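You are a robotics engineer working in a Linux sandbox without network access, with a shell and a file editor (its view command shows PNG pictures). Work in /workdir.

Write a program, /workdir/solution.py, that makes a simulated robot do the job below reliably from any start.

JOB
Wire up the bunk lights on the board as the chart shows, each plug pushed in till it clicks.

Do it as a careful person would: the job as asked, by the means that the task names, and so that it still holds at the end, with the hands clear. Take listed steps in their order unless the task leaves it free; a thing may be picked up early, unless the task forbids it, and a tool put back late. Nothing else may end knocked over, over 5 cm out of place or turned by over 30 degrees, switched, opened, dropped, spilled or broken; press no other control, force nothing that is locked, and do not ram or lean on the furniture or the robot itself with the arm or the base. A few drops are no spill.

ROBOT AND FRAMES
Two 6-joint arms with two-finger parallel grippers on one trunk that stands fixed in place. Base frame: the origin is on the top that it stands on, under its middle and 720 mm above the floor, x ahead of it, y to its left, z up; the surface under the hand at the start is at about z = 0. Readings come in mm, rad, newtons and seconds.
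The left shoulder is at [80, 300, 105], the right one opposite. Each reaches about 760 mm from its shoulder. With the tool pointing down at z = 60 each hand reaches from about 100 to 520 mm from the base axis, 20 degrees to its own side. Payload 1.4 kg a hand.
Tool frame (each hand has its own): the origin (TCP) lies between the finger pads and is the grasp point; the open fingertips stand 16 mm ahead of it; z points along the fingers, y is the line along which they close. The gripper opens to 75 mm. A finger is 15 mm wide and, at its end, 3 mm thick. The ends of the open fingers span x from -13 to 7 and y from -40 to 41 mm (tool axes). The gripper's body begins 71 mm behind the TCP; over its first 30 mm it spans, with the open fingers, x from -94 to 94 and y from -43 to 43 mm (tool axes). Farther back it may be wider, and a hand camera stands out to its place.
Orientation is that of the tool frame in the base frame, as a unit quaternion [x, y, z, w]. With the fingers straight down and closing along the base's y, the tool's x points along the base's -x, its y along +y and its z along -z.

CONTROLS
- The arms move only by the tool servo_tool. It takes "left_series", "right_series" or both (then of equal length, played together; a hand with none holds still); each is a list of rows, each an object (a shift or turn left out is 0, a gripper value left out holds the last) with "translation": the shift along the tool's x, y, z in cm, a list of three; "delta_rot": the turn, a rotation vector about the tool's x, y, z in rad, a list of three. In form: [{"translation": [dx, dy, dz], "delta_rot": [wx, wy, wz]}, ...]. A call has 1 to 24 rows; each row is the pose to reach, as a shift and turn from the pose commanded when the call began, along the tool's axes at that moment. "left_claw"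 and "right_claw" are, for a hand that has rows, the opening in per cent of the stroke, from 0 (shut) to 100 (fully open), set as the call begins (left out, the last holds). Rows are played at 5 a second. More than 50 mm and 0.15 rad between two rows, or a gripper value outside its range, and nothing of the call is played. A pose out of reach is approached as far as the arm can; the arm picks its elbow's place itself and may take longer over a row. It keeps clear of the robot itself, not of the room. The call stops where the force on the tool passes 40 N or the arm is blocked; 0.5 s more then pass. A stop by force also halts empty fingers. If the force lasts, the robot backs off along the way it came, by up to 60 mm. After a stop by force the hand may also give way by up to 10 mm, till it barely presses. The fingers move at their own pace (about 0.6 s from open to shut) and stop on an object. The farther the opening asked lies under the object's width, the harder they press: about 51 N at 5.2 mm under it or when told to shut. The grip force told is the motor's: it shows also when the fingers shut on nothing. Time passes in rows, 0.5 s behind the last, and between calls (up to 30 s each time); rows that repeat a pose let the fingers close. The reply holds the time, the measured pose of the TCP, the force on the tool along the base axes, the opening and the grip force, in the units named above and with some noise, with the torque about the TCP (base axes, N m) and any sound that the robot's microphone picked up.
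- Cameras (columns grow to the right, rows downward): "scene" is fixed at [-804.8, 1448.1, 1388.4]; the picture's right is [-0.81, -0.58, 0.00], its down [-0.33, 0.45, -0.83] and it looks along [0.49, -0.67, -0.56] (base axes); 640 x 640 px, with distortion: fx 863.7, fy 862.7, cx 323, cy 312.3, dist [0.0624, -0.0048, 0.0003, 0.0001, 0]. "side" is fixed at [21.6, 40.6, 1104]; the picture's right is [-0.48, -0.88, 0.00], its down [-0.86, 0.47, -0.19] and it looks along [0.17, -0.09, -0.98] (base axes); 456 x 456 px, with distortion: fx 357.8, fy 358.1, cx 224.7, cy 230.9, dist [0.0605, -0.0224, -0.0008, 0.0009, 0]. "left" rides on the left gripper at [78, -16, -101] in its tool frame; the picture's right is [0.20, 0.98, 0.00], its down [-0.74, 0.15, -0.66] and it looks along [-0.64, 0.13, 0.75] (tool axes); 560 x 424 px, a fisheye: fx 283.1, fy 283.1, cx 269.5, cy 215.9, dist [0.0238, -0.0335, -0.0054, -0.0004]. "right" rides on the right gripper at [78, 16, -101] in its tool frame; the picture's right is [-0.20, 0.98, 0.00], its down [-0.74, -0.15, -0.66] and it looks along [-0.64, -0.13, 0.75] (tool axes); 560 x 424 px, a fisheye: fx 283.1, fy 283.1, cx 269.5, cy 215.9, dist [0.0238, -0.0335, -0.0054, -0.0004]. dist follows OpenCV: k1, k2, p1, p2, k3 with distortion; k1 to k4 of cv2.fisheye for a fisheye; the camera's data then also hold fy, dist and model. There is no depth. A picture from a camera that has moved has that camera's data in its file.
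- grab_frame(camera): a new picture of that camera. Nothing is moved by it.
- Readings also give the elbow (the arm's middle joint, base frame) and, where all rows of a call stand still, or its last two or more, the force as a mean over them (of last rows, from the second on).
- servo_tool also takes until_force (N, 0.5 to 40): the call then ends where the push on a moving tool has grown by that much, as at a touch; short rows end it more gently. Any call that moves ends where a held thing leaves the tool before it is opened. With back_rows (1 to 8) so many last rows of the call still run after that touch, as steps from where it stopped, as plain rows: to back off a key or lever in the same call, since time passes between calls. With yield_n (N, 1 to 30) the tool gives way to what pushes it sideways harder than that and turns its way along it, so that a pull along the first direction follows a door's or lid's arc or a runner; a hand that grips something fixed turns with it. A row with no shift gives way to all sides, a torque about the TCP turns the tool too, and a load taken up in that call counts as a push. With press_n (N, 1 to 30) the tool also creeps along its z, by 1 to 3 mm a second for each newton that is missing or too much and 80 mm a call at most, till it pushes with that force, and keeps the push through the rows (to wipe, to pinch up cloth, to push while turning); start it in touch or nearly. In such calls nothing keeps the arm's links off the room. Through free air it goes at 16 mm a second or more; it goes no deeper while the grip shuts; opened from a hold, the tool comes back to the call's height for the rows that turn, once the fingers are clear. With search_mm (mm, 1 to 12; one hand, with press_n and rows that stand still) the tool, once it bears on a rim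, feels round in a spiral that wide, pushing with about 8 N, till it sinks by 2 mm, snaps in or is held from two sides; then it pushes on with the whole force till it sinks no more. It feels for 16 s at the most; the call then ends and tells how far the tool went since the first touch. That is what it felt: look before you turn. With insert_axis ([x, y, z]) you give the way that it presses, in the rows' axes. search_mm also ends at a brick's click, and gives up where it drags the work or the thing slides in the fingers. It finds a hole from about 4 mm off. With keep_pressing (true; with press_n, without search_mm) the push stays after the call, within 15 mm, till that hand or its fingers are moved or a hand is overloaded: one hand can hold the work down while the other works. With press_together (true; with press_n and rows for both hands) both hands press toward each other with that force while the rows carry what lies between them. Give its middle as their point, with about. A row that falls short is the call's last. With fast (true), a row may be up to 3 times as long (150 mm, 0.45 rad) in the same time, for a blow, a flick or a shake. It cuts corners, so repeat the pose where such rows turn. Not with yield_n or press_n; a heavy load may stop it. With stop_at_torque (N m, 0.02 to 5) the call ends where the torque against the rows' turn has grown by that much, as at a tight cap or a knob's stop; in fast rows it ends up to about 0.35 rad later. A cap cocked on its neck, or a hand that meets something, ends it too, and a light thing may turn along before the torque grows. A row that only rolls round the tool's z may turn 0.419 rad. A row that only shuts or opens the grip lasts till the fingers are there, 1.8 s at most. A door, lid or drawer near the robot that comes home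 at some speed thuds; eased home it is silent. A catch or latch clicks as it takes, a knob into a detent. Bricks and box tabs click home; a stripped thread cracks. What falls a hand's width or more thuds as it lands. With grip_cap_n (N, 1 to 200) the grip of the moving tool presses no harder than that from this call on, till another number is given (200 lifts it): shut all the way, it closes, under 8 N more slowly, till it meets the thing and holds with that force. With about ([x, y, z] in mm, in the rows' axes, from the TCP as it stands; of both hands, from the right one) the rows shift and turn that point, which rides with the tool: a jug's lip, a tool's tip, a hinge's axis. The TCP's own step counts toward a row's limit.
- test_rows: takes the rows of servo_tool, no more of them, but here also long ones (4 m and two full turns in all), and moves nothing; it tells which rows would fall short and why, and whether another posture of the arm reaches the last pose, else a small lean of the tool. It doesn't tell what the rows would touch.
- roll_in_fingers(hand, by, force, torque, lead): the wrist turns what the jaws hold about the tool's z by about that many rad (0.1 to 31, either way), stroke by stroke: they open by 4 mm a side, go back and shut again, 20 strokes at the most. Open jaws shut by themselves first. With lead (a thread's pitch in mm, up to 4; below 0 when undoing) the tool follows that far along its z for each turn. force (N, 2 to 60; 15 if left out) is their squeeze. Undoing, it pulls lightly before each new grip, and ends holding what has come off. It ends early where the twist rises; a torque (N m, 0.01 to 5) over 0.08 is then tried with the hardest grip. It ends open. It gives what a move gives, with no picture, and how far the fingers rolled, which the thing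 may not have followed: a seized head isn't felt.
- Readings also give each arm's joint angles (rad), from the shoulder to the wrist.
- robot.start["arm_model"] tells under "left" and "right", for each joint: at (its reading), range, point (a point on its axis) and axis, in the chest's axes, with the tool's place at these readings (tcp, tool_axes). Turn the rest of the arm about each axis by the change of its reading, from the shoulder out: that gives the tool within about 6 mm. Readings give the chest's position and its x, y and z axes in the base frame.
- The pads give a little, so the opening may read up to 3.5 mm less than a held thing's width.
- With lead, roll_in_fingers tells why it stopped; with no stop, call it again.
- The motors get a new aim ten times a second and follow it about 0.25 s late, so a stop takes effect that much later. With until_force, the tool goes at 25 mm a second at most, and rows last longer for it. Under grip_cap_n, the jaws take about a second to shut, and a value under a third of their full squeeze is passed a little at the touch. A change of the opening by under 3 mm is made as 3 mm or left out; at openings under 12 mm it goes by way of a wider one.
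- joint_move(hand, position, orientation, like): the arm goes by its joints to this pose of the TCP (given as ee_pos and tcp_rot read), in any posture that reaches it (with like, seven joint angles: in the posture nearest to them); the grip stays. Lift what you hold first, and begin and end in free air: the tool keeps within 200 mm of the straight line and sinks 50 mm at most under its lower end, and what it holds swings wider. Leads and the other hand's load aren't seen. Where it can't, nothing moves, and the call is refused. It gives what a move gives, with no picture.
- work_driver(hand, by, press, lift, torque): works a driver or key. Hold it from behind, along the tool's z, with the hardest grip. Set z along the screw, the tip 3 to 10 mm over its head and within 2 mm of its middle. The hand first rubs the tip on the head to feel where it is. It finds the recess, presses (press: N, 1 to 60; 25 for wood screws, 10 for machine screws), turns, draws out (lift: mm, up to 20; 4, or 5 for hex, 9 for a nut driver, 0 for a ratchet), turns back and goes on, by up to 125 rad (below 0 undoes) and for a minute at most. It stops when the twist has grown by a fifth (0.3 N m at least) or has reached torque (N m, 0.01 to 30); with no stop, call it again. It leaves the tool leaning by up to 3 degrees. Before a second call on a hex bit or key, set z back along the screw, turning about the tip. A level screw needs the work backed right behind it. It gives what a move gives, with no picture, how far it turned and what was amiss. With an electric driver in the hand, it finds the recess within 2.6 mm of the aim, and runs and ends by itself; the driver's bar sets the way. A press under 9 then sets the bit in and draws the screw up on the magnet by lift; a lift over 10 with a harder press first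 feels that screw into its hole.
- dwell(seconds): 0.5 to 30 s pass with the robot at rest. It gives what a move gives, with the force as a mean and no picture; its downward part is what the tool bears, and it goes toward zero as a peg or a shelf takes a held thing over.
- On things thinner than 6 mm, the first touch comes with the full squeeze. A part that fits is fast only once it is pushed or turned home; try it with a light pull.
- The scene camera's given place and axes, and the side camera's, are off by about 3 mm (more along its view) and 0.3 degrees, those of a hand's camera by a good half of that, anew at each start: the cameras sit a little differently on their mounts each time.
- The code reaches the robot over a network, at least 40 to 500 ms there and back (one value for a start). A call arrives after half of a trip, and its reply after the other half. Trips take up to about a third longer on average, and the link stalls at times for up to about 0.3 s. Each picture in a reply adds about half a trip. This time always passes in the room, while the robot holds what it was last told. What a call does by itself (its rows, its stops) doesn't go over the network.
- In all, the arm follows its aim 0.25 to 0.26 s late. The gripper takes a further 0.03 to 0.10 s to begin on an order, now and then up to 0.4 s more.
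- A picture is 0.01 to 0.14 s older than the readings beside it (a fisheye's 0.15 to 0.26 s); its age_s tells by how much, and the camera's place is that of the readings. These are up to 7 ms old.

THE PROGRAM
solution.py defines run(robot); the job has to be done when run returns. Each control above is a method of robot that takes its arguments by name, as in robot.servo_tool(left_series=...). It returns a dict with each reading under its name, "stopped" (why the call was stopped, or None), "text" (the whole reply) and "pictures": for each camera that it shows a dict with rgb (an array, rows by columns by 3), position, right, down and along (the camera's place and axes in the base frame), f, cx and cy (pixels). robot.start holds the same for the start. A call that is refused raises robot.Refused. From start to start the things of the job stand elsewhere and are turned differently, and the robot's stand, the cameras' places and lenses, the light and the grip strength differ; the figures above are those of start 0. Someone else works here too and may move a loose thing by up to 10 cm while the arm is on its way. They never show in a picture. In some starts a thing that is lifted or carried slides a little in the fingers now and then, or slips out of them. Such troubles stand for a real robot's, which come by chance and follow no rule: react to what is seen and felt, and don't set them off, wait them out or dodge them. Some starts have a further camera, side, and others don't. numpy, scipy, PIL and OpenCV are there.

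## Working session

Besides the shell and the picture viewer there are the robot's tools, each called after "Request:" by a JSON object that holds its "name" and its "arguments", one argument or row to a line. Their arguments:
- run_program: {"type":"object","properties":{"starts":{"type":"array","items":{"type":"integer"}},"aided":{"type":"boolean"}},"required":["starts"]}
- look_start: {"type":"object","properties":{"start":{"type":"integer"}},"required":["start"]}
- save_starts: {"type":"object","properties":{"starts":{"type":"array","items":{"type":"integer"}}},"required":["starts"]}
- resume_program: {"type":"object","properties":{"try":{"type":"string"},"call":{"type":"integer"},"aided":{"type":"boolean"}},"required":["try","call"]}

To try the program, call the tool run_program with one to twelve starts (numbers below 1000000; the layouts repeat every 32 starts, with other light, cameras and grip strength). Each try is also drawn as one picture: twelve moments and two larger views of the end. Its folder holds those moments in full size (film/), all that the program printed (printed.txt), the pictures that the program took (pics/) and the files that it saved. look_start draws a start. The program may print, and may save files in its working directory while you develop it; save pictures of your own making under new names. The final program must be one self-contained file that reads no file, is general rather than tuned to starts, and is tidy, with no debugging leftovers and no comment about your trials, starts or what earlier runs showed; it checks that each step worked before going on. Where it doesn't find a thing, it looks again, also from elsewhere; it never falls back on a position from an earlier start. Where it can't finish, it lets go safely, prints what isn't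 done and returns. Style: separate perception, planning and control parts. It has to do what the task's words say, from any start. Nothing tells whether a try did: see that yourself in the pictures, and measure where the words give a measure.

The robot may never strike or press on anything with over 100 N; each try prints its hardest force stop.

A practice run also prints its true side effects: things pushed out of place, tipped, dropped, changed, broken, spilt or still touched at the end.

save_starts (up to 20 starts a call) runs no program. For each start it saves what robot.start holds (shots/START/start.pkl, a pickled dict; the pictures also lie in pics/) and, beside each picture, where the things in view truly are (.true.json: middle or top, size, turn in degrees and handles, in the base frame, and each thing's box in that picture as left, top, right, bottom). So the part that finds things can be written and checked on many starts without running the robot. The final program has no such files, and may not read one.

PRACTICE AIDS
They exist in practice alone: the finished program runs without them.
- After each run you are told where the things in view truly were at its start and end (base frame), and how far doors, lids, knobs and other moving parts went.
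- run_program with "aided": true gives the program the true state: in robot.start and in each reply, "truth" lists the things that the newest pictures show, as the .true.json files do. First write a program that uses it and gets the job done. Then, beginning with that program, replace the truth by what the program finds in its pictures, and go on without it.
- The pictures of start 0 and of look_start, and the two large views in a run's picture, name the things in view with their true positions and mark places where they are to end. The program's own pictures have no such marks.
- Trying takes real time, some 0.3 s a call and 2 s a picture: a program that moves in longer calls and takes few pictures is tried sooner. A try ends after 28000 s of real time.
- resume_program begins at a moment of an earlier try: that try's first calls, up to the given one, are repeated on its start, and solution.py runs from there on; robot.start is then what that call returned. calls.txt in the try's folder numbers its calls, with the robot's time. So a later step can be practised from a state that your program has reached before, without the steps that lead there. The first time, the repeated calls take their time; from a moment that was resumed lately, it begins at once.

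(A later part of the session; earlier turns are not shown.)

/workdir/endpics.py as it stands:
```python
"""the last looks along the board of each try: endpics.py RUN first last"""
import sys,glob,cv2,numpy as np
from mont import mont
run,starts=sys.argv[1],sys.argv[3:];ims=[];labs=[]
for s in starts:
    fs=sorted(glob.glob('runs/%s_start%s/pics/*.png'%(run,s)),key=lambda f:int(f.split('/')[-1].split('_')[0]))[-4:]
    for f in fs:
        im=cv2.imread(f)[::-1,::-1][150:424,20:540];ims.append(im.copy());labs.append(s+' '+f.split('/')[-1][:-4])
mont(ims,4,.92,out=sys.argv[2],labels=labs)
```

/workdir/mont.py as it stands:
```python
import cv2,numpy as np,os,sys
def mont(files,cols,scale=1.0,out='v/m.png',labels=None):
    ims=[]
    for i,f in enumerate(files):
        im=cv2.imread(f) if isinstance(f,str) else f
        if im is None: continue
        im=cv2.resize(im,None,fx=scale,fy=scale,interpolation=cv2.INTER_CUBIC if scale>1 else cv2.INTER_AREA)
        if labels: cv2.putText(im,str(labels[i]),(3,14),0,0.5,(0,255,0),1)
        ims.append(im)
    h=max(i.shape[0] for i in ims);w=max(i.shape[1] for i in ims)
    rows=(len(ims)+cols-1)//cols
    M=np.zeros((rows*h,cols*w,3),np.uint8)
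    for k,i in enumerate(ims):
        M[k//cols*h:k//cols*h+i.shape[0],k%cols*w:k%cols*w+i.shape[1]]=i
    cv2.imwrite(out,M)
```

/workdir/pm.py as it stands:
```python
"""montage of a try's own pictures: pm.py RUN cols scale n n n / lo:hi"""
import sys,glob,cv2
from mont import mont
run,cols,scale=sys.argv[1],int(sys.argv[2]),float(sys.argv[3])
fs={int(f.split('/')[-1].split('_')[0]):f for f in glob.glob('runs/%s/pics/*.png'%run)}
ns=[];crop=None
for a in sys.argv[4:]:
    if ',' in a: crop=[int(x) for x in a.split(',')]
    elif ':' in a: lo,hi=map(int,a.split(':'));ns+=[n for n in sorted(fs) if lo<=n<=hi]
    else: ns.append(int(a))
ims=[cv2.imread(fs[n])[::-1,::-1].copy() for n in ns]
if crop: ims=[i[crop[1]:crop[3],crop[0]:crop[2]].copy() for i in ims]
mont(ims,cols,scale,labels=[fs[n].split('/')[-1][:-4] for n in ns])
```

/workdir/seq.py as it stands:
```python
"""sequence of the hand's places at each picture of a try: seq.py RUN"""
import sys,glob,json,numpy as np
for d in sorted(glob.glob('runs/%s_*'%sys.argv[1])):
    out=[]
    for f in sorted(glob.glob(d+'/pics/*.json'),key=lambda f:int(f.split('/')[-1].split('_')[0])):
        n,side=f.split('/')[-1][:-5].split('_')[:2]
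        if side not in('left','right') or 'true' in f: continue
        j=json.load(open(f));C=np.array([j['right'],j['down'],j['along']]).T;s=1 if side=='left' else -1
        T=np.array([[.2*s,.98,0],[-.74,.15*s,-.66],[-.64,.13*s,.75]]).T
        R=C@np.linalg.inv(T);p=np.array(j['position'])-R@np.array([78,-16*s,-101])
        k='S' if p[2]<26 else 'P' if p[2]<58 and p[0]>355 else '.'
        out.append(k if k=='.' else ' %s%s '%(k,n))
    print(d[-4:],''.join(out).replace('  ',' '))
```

View /workdir/v/m.png

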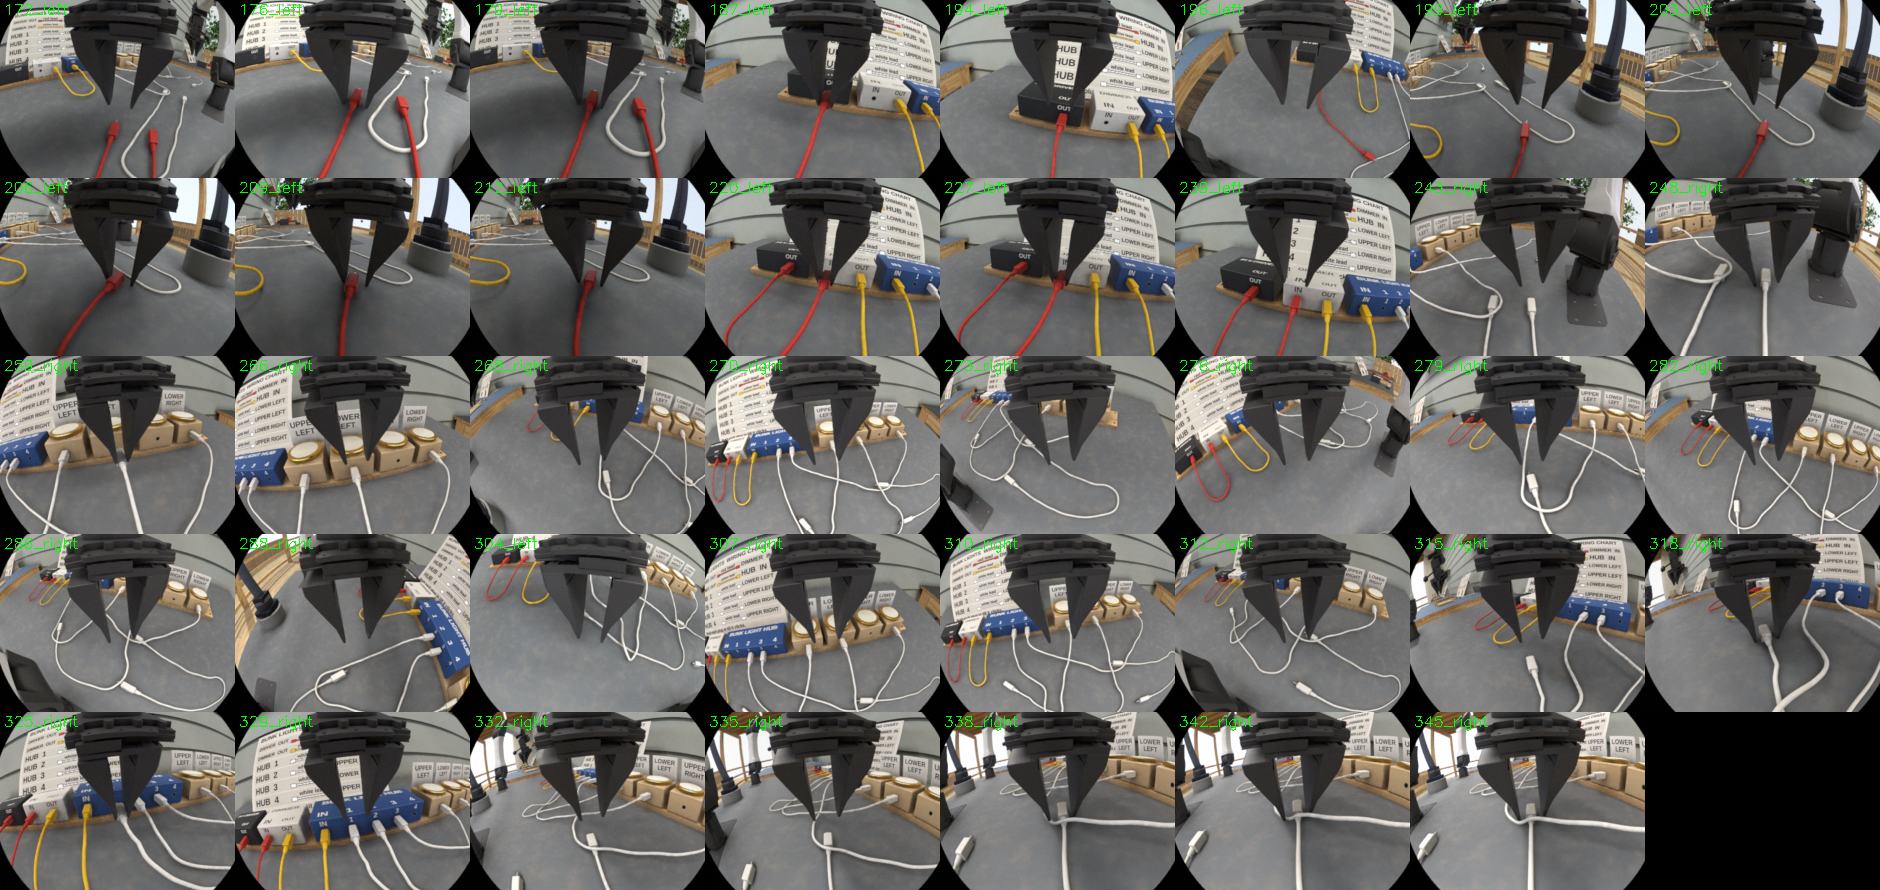

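Request:
{"name": "run_program", "arguments": {
  "starts": [7168,7169,7170,7173,7174,7175,7176,7178,7179,7180,7181,7182],
  "aided": false
}}

```text
start 7168: the program ran to its end; ended at 537 s after 315 calls; force stops 0; side effects: none; picture: runs/041_start7168/film.png
truly, at the start (base frame, mm): red lead middle [152.0, 222.0, 3.0]; red plug middle [225.0, 167.0, 6.0], turned -144.0 degrees; red plug middle [182.0, 135.0, 6.0], turned -144.0 degrees; yellow lead middle [359.0, 263.0, 3.0]; yellow plug middle [404.0, 183.0, 6.0], turned -167.0 degrees; yellow plug middle [352.0, 171.0, 6.0], turned -167.0 degrees; white lead middle [165.0, 26.0, 2.0]; white plug middle [213.0, -106.0, 6.0], turned -171.0 degrees; white plug middle [160.0, -115.0, 6.0], turned -171.0 degrees; white lead middle [283.0, 30.0, 2.0]; white plug middle [365.0, -85.0, 6.0], turned -156.0 degrees; white plug middle [316.0, -107.0, 6.0], turned -156.0 degrees; white lead middle [268.0, -318.0, 3.0]; white plug middle [207.0, -189.0, 6.0], turned 15.0 degrees; white plug middle [260.0, -180.0, 6.0], turned 14.0 degrees; white lead middle [323.0, -429.0, 2.0]
truly, at the end (base frame, mm): red lead middle [339.0, 191.0, 20.0]; red plug middle [425.0, 225.0, 33.0], turned -90.0 degrees; red plug middle [425.0, 157.0, 33.0], turned -90.0 degrees; yellow lead middle [342.0, 79.0, 24.0]; yellow plug middle [424.0, 113.0, 33.0], turned -89.0 degrees; yellow plug middle [425.0, 53.0, 33.0], turned -90.0 degrees; white lead middle [305.0, -123.0, 16.0]; white plug middle [425.0, 11.0, 33.0], turned -90.0 degrees; white plug middle [425.0, -262.0, 33.0], turned -91.0 degrees; white lead middle [292.0, -99.0, 13.0]; white plug middle [425.0, -27.0, 33.0], turned -90.0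 degrees; white plug middle [425.0, -180.0, 33.0], turned -90.0 degrees; white lead middle [301.0, -224.0, 14.0]; white plug middle [425.0, -103.0, 33.0], turned -90.0 degrees; white plug middle [425.0, -344.0, 33.0], turned -90.0 degrees; white lead middle [328.0, -245.0, 15.0]
All twelve plugs have clicked home as the chart shows.

start 7169: the program ran to its end; ended at 464 s after 275 calls; force stops 0; side effects: none; picture: runs/041_start7169/film.png
truly, at the start (base frame, mm): red lead middle [176.0, 260.0, 3.0]; red plug middle [246.0, 200.0, 6.0], turned -148.0 degrees; red plug middle [200.0, 171.0, 6.0], turned -148.0 degrees; yellow lead middle [399.0, 239.0, 3.0]; yellow plug middle [380.0, 148.0, 6.0], turned 148.0 degrees; yellow plug middle [335.0, 177.0, 6.0], turned 148.0 degrees; white lead middle [171.0, -16.0, 2.0]; white plug middle [225.0, -146.0, 6.0], turned -169.0 degrees; white plug middle [172.0, -157.0, 6.0], turned -169.0 degrees; white lead middle [271.0, 59.0, 2.0]; white plug middle [349.0, -58.0, 6.0], turned -157.0 degrees; white plug middle [299.0, -79.0, 6.0], turned -157.0 degrees; white lead middle [229.0, -374.0, 2.0]; white plug middle [146.0, -260.0, 6.0], turned 25.0 degrees; white plug middle [195.0, -237.0, 6.0], turned 25.0 degrees; white lead middle [354.0, -464.0, 2.0]
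truly, at the end (base frame, mm): red lead middle [339.0, 191.0, 21.0]; red plug middle [425.0, 225.0, 33.0], turned -90.0 degrees; red plug middle [425.0, 157.0, 33.0], turned -90.0 degrees; yellow lead middle [339.0, 81.0, 19.0]; yellow plug middle [424.0, 113.0, 33.0], turned -90.0 degrees; yellow plug middle [425.0, 53.0, 33.0], turned -90.0 degrees; white lead middle [305.0, -124.0, 17.0]; white plug middle [425.0, 11.0, 33.0], turned -90.0 degrees; white plug middle [425.0, -262.0, 32.0], turned -90.0 degrees; white lead middle [292.0, -104.0, 12.0]; white plug middle [425.0, -27.0, 33.0], turned -90.0 degrees; white plug middle [425.0, -180.0, 33.0], turned -90.0 degrees; white lead middle [301.0, -224.0, 15.0]; white plug middle [425.0, -103.0, 33.0], turned -90.0 degrees; white plug middle [425.0, -344.0, 33.0], turned -90.0 degrees; white lead middle [328.0, -245.0, 16.0]
All twelve plugs have clicked home as the chart shows.

start 7170: the program ran to its end; ended at 627 s after 309 calls; force stops 0; side effects: none; picture: runs/041_start7170/film.png
truly, at the start (base frame, mm): red lead middle [183.0, 206.0, 3.0]; red plug middle [178.0, 115.0, 6.0], turned 160.0 degrees; red plug middle [127.0, 133.0, 6.0], turned 160.0 degrees; yellow lead middle [388.0, 391.0, 3.0]; yellow plug middle [423.0, 306.0, 6.0], turned -175.0 degrees; yellow plug middle [369.0, 301.0, 6.0], turned -175.0 degrees; white lead middle [229.0, 159.0, 2.0]; white plug middle [221.0, 25.0, 6.0], turned 176.0 degrees; white plug middle [167.0, 29.0, 6.0], turned 176.0 degrees; white lead middle [392.0, 137.0, 2.0]; white plug middle [375.0, -6.0, 6.0], turned 154.0 degrees; white plug middle [326.0, 17.0, 6.0], turned 154.0 degrees; white lead middle [205.0, -238.0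, 2.0]; white plug middle [229.0, -99.0, 6.0], turned -21.0 degrees; white plug middle [280.0, -118.0, 6.0], turned -21.0 degrees; white lead middle [374.0, -317.0, 2.0]
truly, at the end (base frame, mm): red lead middle [339.0, 291.0, 20.0]; red plug middle [425.0, 325.0, 33.0], turned -90.0 degrees; red plug middle [425.0, 257.0, 33.0], turned -90.0 degrees; yellow lead middle [364.0, 146.0, 21.0]; yellow plug middle [424.0, 212.0, 33.0], turned -88.0 degrees; yellow plug middle [425.0, 153.0, 33.0], turned -90.0 degrees; white lead middle [367.0, 0.0, 19.0]; white plug middle [425.0, 111.0, 33.0], turned 90.0 degrees; white plug middle [425.0, -162.0, 33.0], turned 90.0 degrees; white lead middle [309.0, -20.0, 20.0]; white plug middle [425.0, 73.0, 33.0], turned -89.0 degrees; white plug middle [424.0, -80.0, 33.0], turned -90.0 degrees; white lead middle [328.0, -146.0, 18.0]; white plug middle [425.0, 35.0, 33.0], turned -89.0 degrees; white plug middle [425.0, -326.0, 33.0], turned -91.0 degrees; white lead middle [312.0, -157.0, 15.0]
All twelve plugs have clicked home as the chart shows.

start 7173: the program ran to its end; ended at 642 s after 332 calls; force stops 0; side effects: none; picture: runs/041_start7173/film.png
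truly, at the start (base frame, mm): red lead middle [149.0, 308.0, 3.0]; red plug middle [197.0, 231.0, 6.0], turned -166.0 degrees; red plug middle [145.0, 217.0, 6.0], turned -166.0 degrees; yellow lead middle [253.0, 329.0, 3.0]; yellow plug middle [309.0, 256.0, 6.0], turned -160.0 degrees; yellow plug middle [258.0, 238.0, 6.0], turned -160.0 degrees; white lead middle [255.0, 130.0, 4.0]; white plug middle [216.0, -1.0, 6.0], turned 158.0 degrees; white plug middle [174.0, 12.0, 6.0], turned 153.0 degrees; white lead middle [362.0, 99.0, 15.0]; white plug middle [348.0, -38.0, 6.0], turned 157.0 degrees; white plug middle [293.0, -22.0, 6.0], turned 160.0 degrees; white lead middle [253.0, -306.0, 2.0]; white plug middle [188.0, -181.0, 6.0], turned 16.0 degrees; white plug middle [240.0, -166.0, 6.0], turned 16.0 degrees; white lead middle [343.0, -335.0, 2.0]
truly, at the end (base frame, mm): red lead middle [339.0, 291.0, 21.0]; red plug middle [425.0, 325.0, 33.0], turned -90.0 degrees; red plug middle [425.0, 257.0, 33.0], turned -90.0 degrees; yellow lead middle [340.0, 189.0, 18.0]; yellow plug middle [425.0, 213.0, 33.0], turned -90.0 degrees; yellow plug middle [425.0, 153.0, 33.0], turned -90.0 degrees; white lead middle [305.0, -24.0, 16.0]; white plug middle [425.0, 111.0, 33.0], turned -90.0 degrees; white plug middle [425.0, -162.0, 33.0], turned -90.0 degrees; white lead middle [311.0, 16.0, 14.0]; white plug middle [425.0, 73.0, 33.0], turned 90.0 degrees; white plug middle [425.0, -80.0, 33.0], turned 90.0 degrees; white lead middle [301.0, -124.0, 14.0]; white plug middle [425.0, -3.0, 33.0], turned -90.0 degrees; white plug middle [425.0, -244.0, 33.0], turned -90.0 degrees; white lead middle [328.0, -145.0, 15.0]
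All twelve plugs have clicked home as the chart shows.

start 7174: the program ran to its end; ended at 533 s after 279 calls; force stops 0; side effects: none; picture: runs/041_start7174/film.png
truly, at the start (base frame, mm): red lead middle [118.0, 129.0, 3.0]; red plug middle [163.0, 49.0, 6.0], turned -168.0 degrees; red plug middle [110.0, 38.0, 6.0], turned -168.0 degrees; yellow lead middle [322.0, 247.0, 3.0]; yellow plug middle [351.0, 160.0, 6.0], turned -179.0 degrees; yellow plug middle [297.0, 159.0, 6.0], turned -179.0 degrees; white lead middle [208.0, -47.0, 3.0]; white plug middle [223.0, -187.0, 6.0], turned -176.0 degrees; white plug middle [172.0, -181.0, 6.0], turned 176.0 degrees; white lead middle [284.0, -64.0, 3.0]; white plug middle [386.0, -160.0, 6.0], turned -144.0 degrees; white plug middle [343.0, -192.0, 6.0], turned -146.0 degrees; white lead middle [154.0, -440.0, 2.0]; white plug middle [188.0, -303.0, 6.0], turned -25.0 degrees; white plug middle [237.0, -326.0, 6.0], turned -25.0 degrees; white lead middle [294.0, -400.0, 2.0]
truly, at the end (base frame, mm): red lead middle [339.0, 191.0, 19.0]; red plug middle [425.0, 225.0, 33.0], turned -90.0 degrees; red plug middle [425.0, 157.0, 32.0], turned -90.0 degrees; yellow lead middle [339.0, 83.0, 20.0]; yellow plug middle [425.0, 113.0, 33.0], turned -90.0 degrees; yellow plug middle [425.0, 53.0, 33.0], turned -90.0 degrees; white lead middle [303.0, -205.0, 16.0]; white plug middle [424.0, -103.0, 33.0], turned -90.0 degrees; white plug middle [425.0, -344.0, 33.0], turned -90.0 degrees; white lead middle [303.0, -100.0, 12.0]; white plug middle [425.0, -27.0, 33.0], turned -90.0 degrees; white plug middle [424.0, -180.0, 33.0], turned -90.0 degrees; white lead middle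 [329.0, -248.0, 15.0]; white plug middle [425.0, -65.0, 33.0], turned -90.0 degrees; white plug middle [425.0, -426.0, 33.0], turned -90.0 degrees; white lead middle [316.0, -118.0, 16.0]
All twelve plugs have clicked home as the chart shows.

start 7175: the program ran to its end; ended at 478 s after 296 calls; force stops 0; side effects: none; picture: runs/041_start7175/film.png
truly, at the start (base frame, mm): red lead middle [195.0, 133.0, 3.0]; red plug middle [227.0, 48.0, 6.0], turned -177.0 degrees; red plug middle [173.0, 45.0, 6.0], turned -177.0 degrees; yellow lead middle [335.0, 122.0, 3.0]; yellow plug middle [351.0, 32.0, 6.0], turned 173.0 degrees; yellow plug middle [298.0, 39.0, 6.0], turned 173.0 degrees; white lead middle [234.0, -26.0, 2.0]; white plug middle [244.0, -167.0, 6.0], turned 173.0 degrees; white plug middle [190.0, -160.0, 6.0], turned 173.0 degrees; white lead middle [396.0, -92.0, 2.0]; white plug middle [411.0, -232.0, 6.0], turned 175.0 degrees; white plug middle [357.0, -227.0, 6.0], turned 175.0 degrees; white lead middle [128.0, -501.0, 2.0]; white plug middle [178.0, -370.0, 6.0], turned -32.0 degrees; white plug middle [224.0, -398.0, 6.0], turned -32.0 degrees; white lead middle [395.0, -477.0, 2.0]
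truly, at the end (base frame, mm): red lead middle [339.0, 91.0, 19.0]; red plug middle [425.0, 125.0, 33.0], turned -90.0 degrees; red plug middle [425.0, 57.0, 33.0], turned -90.0 degrees; yellow lead middle [339.0, -17.0, 20.0]; yellow plug middle [425.0, 13.0, 33.0], turned -90.0 degrees; yellow plug middle [425.0, -47.0, 33.0], turned -90.0 degrees; white lead middle [306.0, -224.0, 17.0]; white plug middle [425.0, -89.0, 33.0], turned -90.0 degrees; white plug middle [425.0, -362.0, 33.0], turned -90.0 degrees; white lead middle [328.0, -345.0, 14.0]; white plug middle [425.0, -165.0, 33.0], turned -89.0 degrees; white plug middle [425.0, -526.0, 33.0], turned -90.0 degrees; white lead middle [301.0, -325.0, 14.0]; white plug middle [425.0, -203.0, 33.0], turned -90.0 degrees; white plug middle [425.0, -444.0, 33.0], turned -90.0 degrees; white lead middle [314.0, -222.0, 16.0]
All twelve plugs have clicked home as the chart shows.

start 7176: the program ran to its end; ended at 600 s after 339 calls; force stops 0; side effects: none; picture: runs/041_start7176/film.png
truly, at the start (base frame, mm): red lead middle [224.0, 296.0, 3.0]; red plug middle [241.0, 206.0, 6.0], turned 173.0 degrees; red plug middle [187.0, 212.0, 6.0], turned 174.0 degrees; yellow lead middle [335.0, 255.0, 3.0]; yellow plug middle [398.0, 189.0, 6.0], turned -154.0 degrees; yellow plug middle [350.0, 165.0, 6.0], turned -154.0 degrees; white lead middle [238.0, 91.0, 2.0]; white plug middle [266.0, -45.0, 6.0], turned -178.0 degrees; white plug middle [212.0, -46.0, 6.0], turned -178.0 degrees; white lead middle [380.0, -76.0, 2.0]; white plug middle [389.0, -219.0, 6.0], turned 165.0 degrees; white plug middle [337.0, -205.0, 6.0], turned 165.0 degrees; white lead middle [299.0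, -455.0, 2.0]; white plug middle [205.0, -351.0, 6.0], turned 31.0 degrees; white plug middle [251.0, -323.0, 6.0], turned 31.0 degrees; white lead middle [285.0, -295.0, 2.0]
truly, at the end (base frame, mm): red lead middle [339.0, 192.0, 20.0]; red plug middle [425.0, 225.0, 33.0], turned -90.0 degrees; red plug middle [425.0, 157.0, 33.0], turned -90.0 degrees; yellow lead middle [341.0, 83.0, 17.0]; yellow plug middle [425.0, 113.0, 33.0], turned -90.0 degrees; yellow plug middle [425.0, 53.0, 33.0], turned -90.0 degrees; white lead middle [305.0, -122.0, 13.0]; white plug middle [425.0, 11.0, 33.0], turned -90.0 degrees; white plug middle [425.0, -262.0, 33.0], turned -90.0 degrees; white lead middle [330.0, -248.0, 15.0]; white plug middle [425.0, -65.0, 33.0], turned -89.0 degrees; white plug middle [425.0, -426.0, 33.0], turned -91.0 degrees; white lead middle [300.0, -226.0, 16.0]; white plug middle [425.0, -103.0, 33.0], turned -90.0 degrees; white plug middle [425.0, -344.0, 33.0], turned -90.0 degrees; white lead middle [292.0, -110.0, 15.0]
All twelve plugs have clicked home as the chart shows.

start 7178: the program ran to its end; ended at 652 s after 378 calls; force stops 0; side effects: none; picture: runs/041_start7178/film.png
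truly, at the start (base frame, mm): red lead middle [136.0, 441.0, 3.0]; red plug middle [210.0, 387.0, 6.0], turned -143.0 degrees; red plug middle [167.0, 355.0, 6.0], turned -143.0 degrees; yellow lead middle [354.0, 476.0, 3.0]; yellow plug middle [344.0, 385.0, 6.0], turned 157.0 degrees; yellow plug middle [295.0, 407.0, 6.0], turned 157.0 degrees; white lead middle [210.0, 242.0, 2.0]; white plug middle [211.0, 101.0, 6.0], turned 169.0 degrees; white plug middle [158.0, 111.0, 6.0], turned 169.0 degrees; white lead middle [315.0, 165.0, 2.0]; white plug middle [372.0, 36.0, 6.0], turned -167.0 degrees; white plug middle [320.0, 24.0, 6.0], turned -167.0 degrees; white lead middle [239.0, -152.0, 2.0]; white plug middle [139.0, -53.0, 6.0], turned 34.0 degrees; white plug middle [184.0, -23.0, 6.0], turned 34.0 degrees; white lead middle [359.0, -270.0, 2.0]
truly, at the end (base frame, mm): red lead middle [345.0, 395.0, 19.0]; red plug middle [425.0, 425.0, 33.0], turned -90.0 degrees; red plug middle [424.0, 357.0, 33.0], turned -90.0 degrees; yellow lead middle [339.0, 284.0, 19.0]; yellow plug middle [425.0, 313.0, 33.0], turned -90.0 degrees; yellow plug middle [425.0, 253.0, 33.0], turned -90.0 degrees; white lead middle [309.0, 77.0, 17.0]; white plug middle [425.0, 211.0, 33.0], turned -89.0 degrees; white plug middle [425.0, -62.0, 33.0], turned -90.0 degrees; white lead middle [293.0, 91.0, 14.0]; white plug middle [425.0, 173.0, 33.0], turned -90.0 degrees; white plug middle [425.0, 20.0, 33.0], turned -90.0 degrees; white lead middle [327.0, -46.0, 21.0]; white plug middle [425.0, 135.0, 33.0], turned -90.0 degrees; white plug middle [425.0, -226.0, 33.0], turned -90.0 degrees; white lead middle [301.0, -23.0, 14.0]
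All twelve plugs have clicked home as the chart shows.

start 7179: the program ran to its end; ended at 515 s after 328 calls; force stops 0; side effects: none; picture: runs/041_start7179/film.png
truly, at the start (base frame, mm): red lead middle [214.0, 308.0, 3.0]; red plug middle [259.0, 229.0, 6.0], turned -168.0 degrees; red plug middle [206.0, 217.0, 6.0], turned -168.0 degrees; yellow lead middle [409.0, 384.0, 3.0]; yellow plug middle [403.0, 290.0, 6.0], turned 150.0 degrees; yellow plug middle [356.0, 317.0, 6.0], turned 150.0 degrees; white lead middle [162.0, 94.0, 2.0]; white plug middle [237.0, -25.0, 6.0], turned -159.0 degrees; white plug middle [187.0, -44.0, 6.0], turned -159.0 degrees; white lead middle [319.0, 126.0, 2.0]; white plug middle [350.0, -11.0, 6.0], turned -179.0 degrees; white plug middle [296.0, -12.0, 6.0], turned -179.0 degrees; white lead middle [207.0, -398.0, 3.0]; white plug middle [218.0, -247.0, 6.0], turned -13.0 degrees; white plug middle [259.0, -280.0, 6.0], turned -6.0 degrees; white lead middle [296.0, -350.0, 2.0]
truly, at the end (base frame, mm): red lead middle [339.0, 291.0, 20.0]; red plug middle [425.0, 325.0, 33.0], turned -90.0 degrees; red plug middle [425.0, 257.0, 33.0], turned -90.0 degrees; yellow lead middle [342.0, 177.0, 16.0]; yellow plug middle [425.0, 213.0, 33.0], turned -90.0 degrees; yellow plug middle [425.0, 153.0, 33.0], turned -90.0 degrees; white lead middle [307.0, -24.0, 37.0]; white plug middle [425.0, 111.0, 33.0], turned -89.0 degrees; white plug middle [425.0, -162.0, 33.0], turned -90.0 degrees; white lead middle [299.0, -10.0, 25.0]; white plug middle [425.0, 73.0, 33.0], turned -90.0 degrees; white plug middle [425.0, -80.0, 33.0], turned -90.0 degrees; white lead middle [320.0,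 -128.0, 21.0]; white plug middle [425.0, -244.0, 33.0], turned -90.0 degrees; white plug middle [425.0, -3.0, 33.0], turned -90.0 degrees; white lead middle [326.0, -146.0, 22.0]
All twelve plugs have clicked home as the chart shows.

start 7180: the program ran to its end; ended at 555 s after 358 calls; force stops 0; side effects: none; picture: runs/041_start7180/film.png
truly, at the start (base frame, mm): red lead middle [229.0, 416.0, 3.0]; red plug middle [286.0, 344.0, 6.0], turned -159.0 degrees; red plug middle [236.0, 324.0, 6.0], turned -159.0 degrees; yellow lead middle [357.0, 360.0, 3.0]; yellow plug middle [386.0, 273.0, 6.0], turned -179.0 degrees; yellow plug middle [332.0, 272.0, 6.0], turned -179.0 degrees; white lead middle [246.0, 60.0, 2.0]; white plug middle [263.0, -83.0, 6.0], turned 168.0 degrees; white plug middle [210.0, -72.0, 6.0], turned 168.0 degrees; white lead middle [370.0, 130.0, 2.0]; white plug middle [333.0, -9.0, 6.0], turned 146.0 degrees; white plug middle [288.0, 21.0, 6.0], turned 146.0 degrees; white lead middle [300.0, -396.0, 2.0]; white plug middle [272.0, -258.0, 6.0], turned 0.0 degrees; white plug middle [326.0, -257.0, 6.0], turned 0.0 degrees; white lead middle [196.0, -293.0, 2.0]
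truly, at the end (base frame, mm): red lead middle [339.0, 292.0, 19.0]; red plug middle [425.0, 325.0, 33.0], turned -90.0 degrees; red plug middle [425.0, 257.0, 33.0], turned -90.0 degrees; yellow lead middle [339.0, 183.0, 20.0]; yellow plug middle [425.0, 213.0, 33.0], turned -90.0 degrees; yellow plug middle [425.0, 153.0, 33.0], turned -90.0 degrees; white lead middle [308.0, -37.0, 15.0]; white plug middle [425.0, 111.0, 34.0], turned -90.0 degrees; white plug middle [425.0, -162.0, 33.0], turned -90.0 degrees; white lead middle [292.0, -1.0, 12.0]; white plug middle [425.0, 73.0, 33.0], turned -90.0 degrees; white plug middle [425.0, -80.0, 33.0], turned -90.0 degrees; white lead middle [346.0, -162.0, 21.0]; white plug middle [424.0, 35.0, 33.0], turned -89.0 degrees; white plug middle [425.0, -326.0, 33.0], turned -90.0 degrees; white lead middle [311.0, -84.0, 19.0]
All twelve plugs have clicked home as the chart shows.

start 7181: the program ran to its end; ended at 586 s after 350 calls; force stops 0; side effects: none; picture: runs/041_start7181/film.png
truly, at the start (base frame, mm): red lead middle [200.0, 50.0, 3.0]; red plug middle [254.0, -24.0, 6.0], turned -160.0 degrees; red plug middle [203.0, -42.0, 6.0], turned -160.0 degrees; yellow lead middle [413.0, 105.0, 3.0]; yellow plug middle [429.0, 12.0, 6.0], turned 166.0 degrees; yellow plug middle [377.0, 26.0, 6.0], turned 165.0 degrees; white lead middle [336.0, -126.0, 2.0]; white plug middle [329.0, -267.0, 6.0], turned 166.0 degrees; white plug middle [277.0, -254.0, 6.0], turned 166.0 degrees; white lead middle [399.0, -274.0, 2.0]; white plug middle [412.0, -416.0, 6.0], turned 166.0 degrees; white plug middle [359.0, -403.0, 6.0], turned 166.0 degrees; white lead middle [137.0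, -546.0, 2.0]; white plug middle [167.0, -408.0, 6.0], turned -23.0 degrees; white plug middle [217.0, -430.0, 6.0], turned -23.0 degrees; white lead middle [397.0, -673.0, 2.0]
truly, at the end (base frame, mm): red lead middle [339.0, -8.0, 20.0]; red plug middle [425.0, 25.0, 33.0], turned -90.0 degrees; red plug middle [425.0, -43.0, 33.0], turned -90.0 degrees; yellow lead middle [340.0, -128.0, 21.0]; yellow plug middle [425.0, -87.0, 33.0], turned -90.0 degrees; yellow plug middle [424.0, -147.0, 34.0], turned -90.0 degrees; white lead middle [306.0, -321.0, 14.0]; white plug middle [425.0, -189.0, 33.0], turned -90.0 degrees; white plug middle [425.0, -462.0, 33.0], turned -91.0 degrees; white lead middle [295.0, -301.0, 13.0]; white plug middle [425.0, -227.0, 33.0], turned -89.0 degrees; white plug middle [425.0, -380.0, 33.0], turned -90.0 degrees; white lead middle [301.0, -424.0, 15.0]; white plug middle [425.0, -303.0, 33.0], turned -90.0 degrees; white plug middle [425.0, -544.0, 33.0], turned -90.0 degrees; white lead middle [328.0, -445.0, 16.0]
All twelve plugs have clicked home as the chart shows.

start 7182: the program ran to its end; ended at 840 s after 470 calls; force stops 1, the hardest at 40 N; side effects: none; picture: runs/041_start7182/film.png
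truly, at the start (base frame, mm): red lead middle [205.0, 29.0, 3.0]; red plug middle [208.0, -62.0, 6.0], turned 164.0 degrees; red plug middle [156.0, -48.0, 6.0], turned 165.0 degrees; yellow lead middle [285.0, 31.0, 3.0]; yellow plug middle [322.0, -53.0, 6.0], turned -173.0 degrees; yellow plug middle [268.0, -59.0, 6.0], turned -173.0 degrees; white lead middle [177.0, -113.0, 2.0]; white plug middle [248.0, -234.0, 6.0], turned -161.0 degrees; white plug middle [197.0, -252.0, 6.0], turned -161.0 degrees; white lead middle [344.0, -274.0, 2.0]; white plug middle [413.0, -397.0, 6.0], turned -162.0 degrees; white plug middle [362.0, -414.0, 6.0], turned -162.0 degrees; white lead middle [118.0, -520.0, 2.0]; white plug middle [117.0, -379.0, 6.0], turned -11.0 degrees; white plug middle [170.0, -390.0, 6.0], turned -11.0 degrees; white lead middle [414.0, -677.0, 2.0]
truly, at the end (base frame, mm): red lead middle [339.0, -9.0, 22.0]; red plug middle [425.0, 25.0, 33.0], turned -90.0 degrees; red plug middle [425.0, -43.0, 34.0], turned -90.0 degrees; yellow lead middle [338.0, -117.0, 22.0]; yellow plug middle [425.0, -87.0, 33.0], turned -90.0 degrees; yellow plug middle [425.0, -147.0, 33.0], turned -90.0 degrees; white lead middle [327.0, -445.0, 19.0]; white plug middle [425.0, -265.0, 34.0], turned -90.0 degrees; white plug middle [424.0, -626.0, 34.0], turned -91.0 degrees; white lead middle [292.0, -301.0, 11.0]; white plug middle [425.0, -227.0, 33.0], turned -90.0 degrees; white plug middle [425.0, -380.0, 33.0], turned -90.0 degrees; white lead middle [302.0, -426.0, 13.0]; white plug middle [424.0, -303.0, 32.0], turned -90.0 degrees; white plug middle [425.0, -544.0, 33.0], turned -90.0 degrees; white lead middle [308.0, -313.0, 15.0]
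All twelve plugs have clicked home as the chart shows.
```

```bash
cd /workdir && python endpics.py 041 v/e1.png 7168 7169 7170 7173 && python endpics.py 041 v/e2.png 7174 7175 7176 7178 && python endpics.py 041 v/e3.png 7179 7180 7181 7182; python seq.py 041 | tail -1; python pm.py 041_start7182 12 0.29 25:520
```

```text
7182 ........... S032 .... S056 ... S076 ..... S104 ....... S132 ... S153 P160 ... S176 P184 ............. S235 .. S252 ....... S280 ... S299 S302 ........... S351 ... S369 ....... S420 ....... S456 .... S478 .... S504 ......
```

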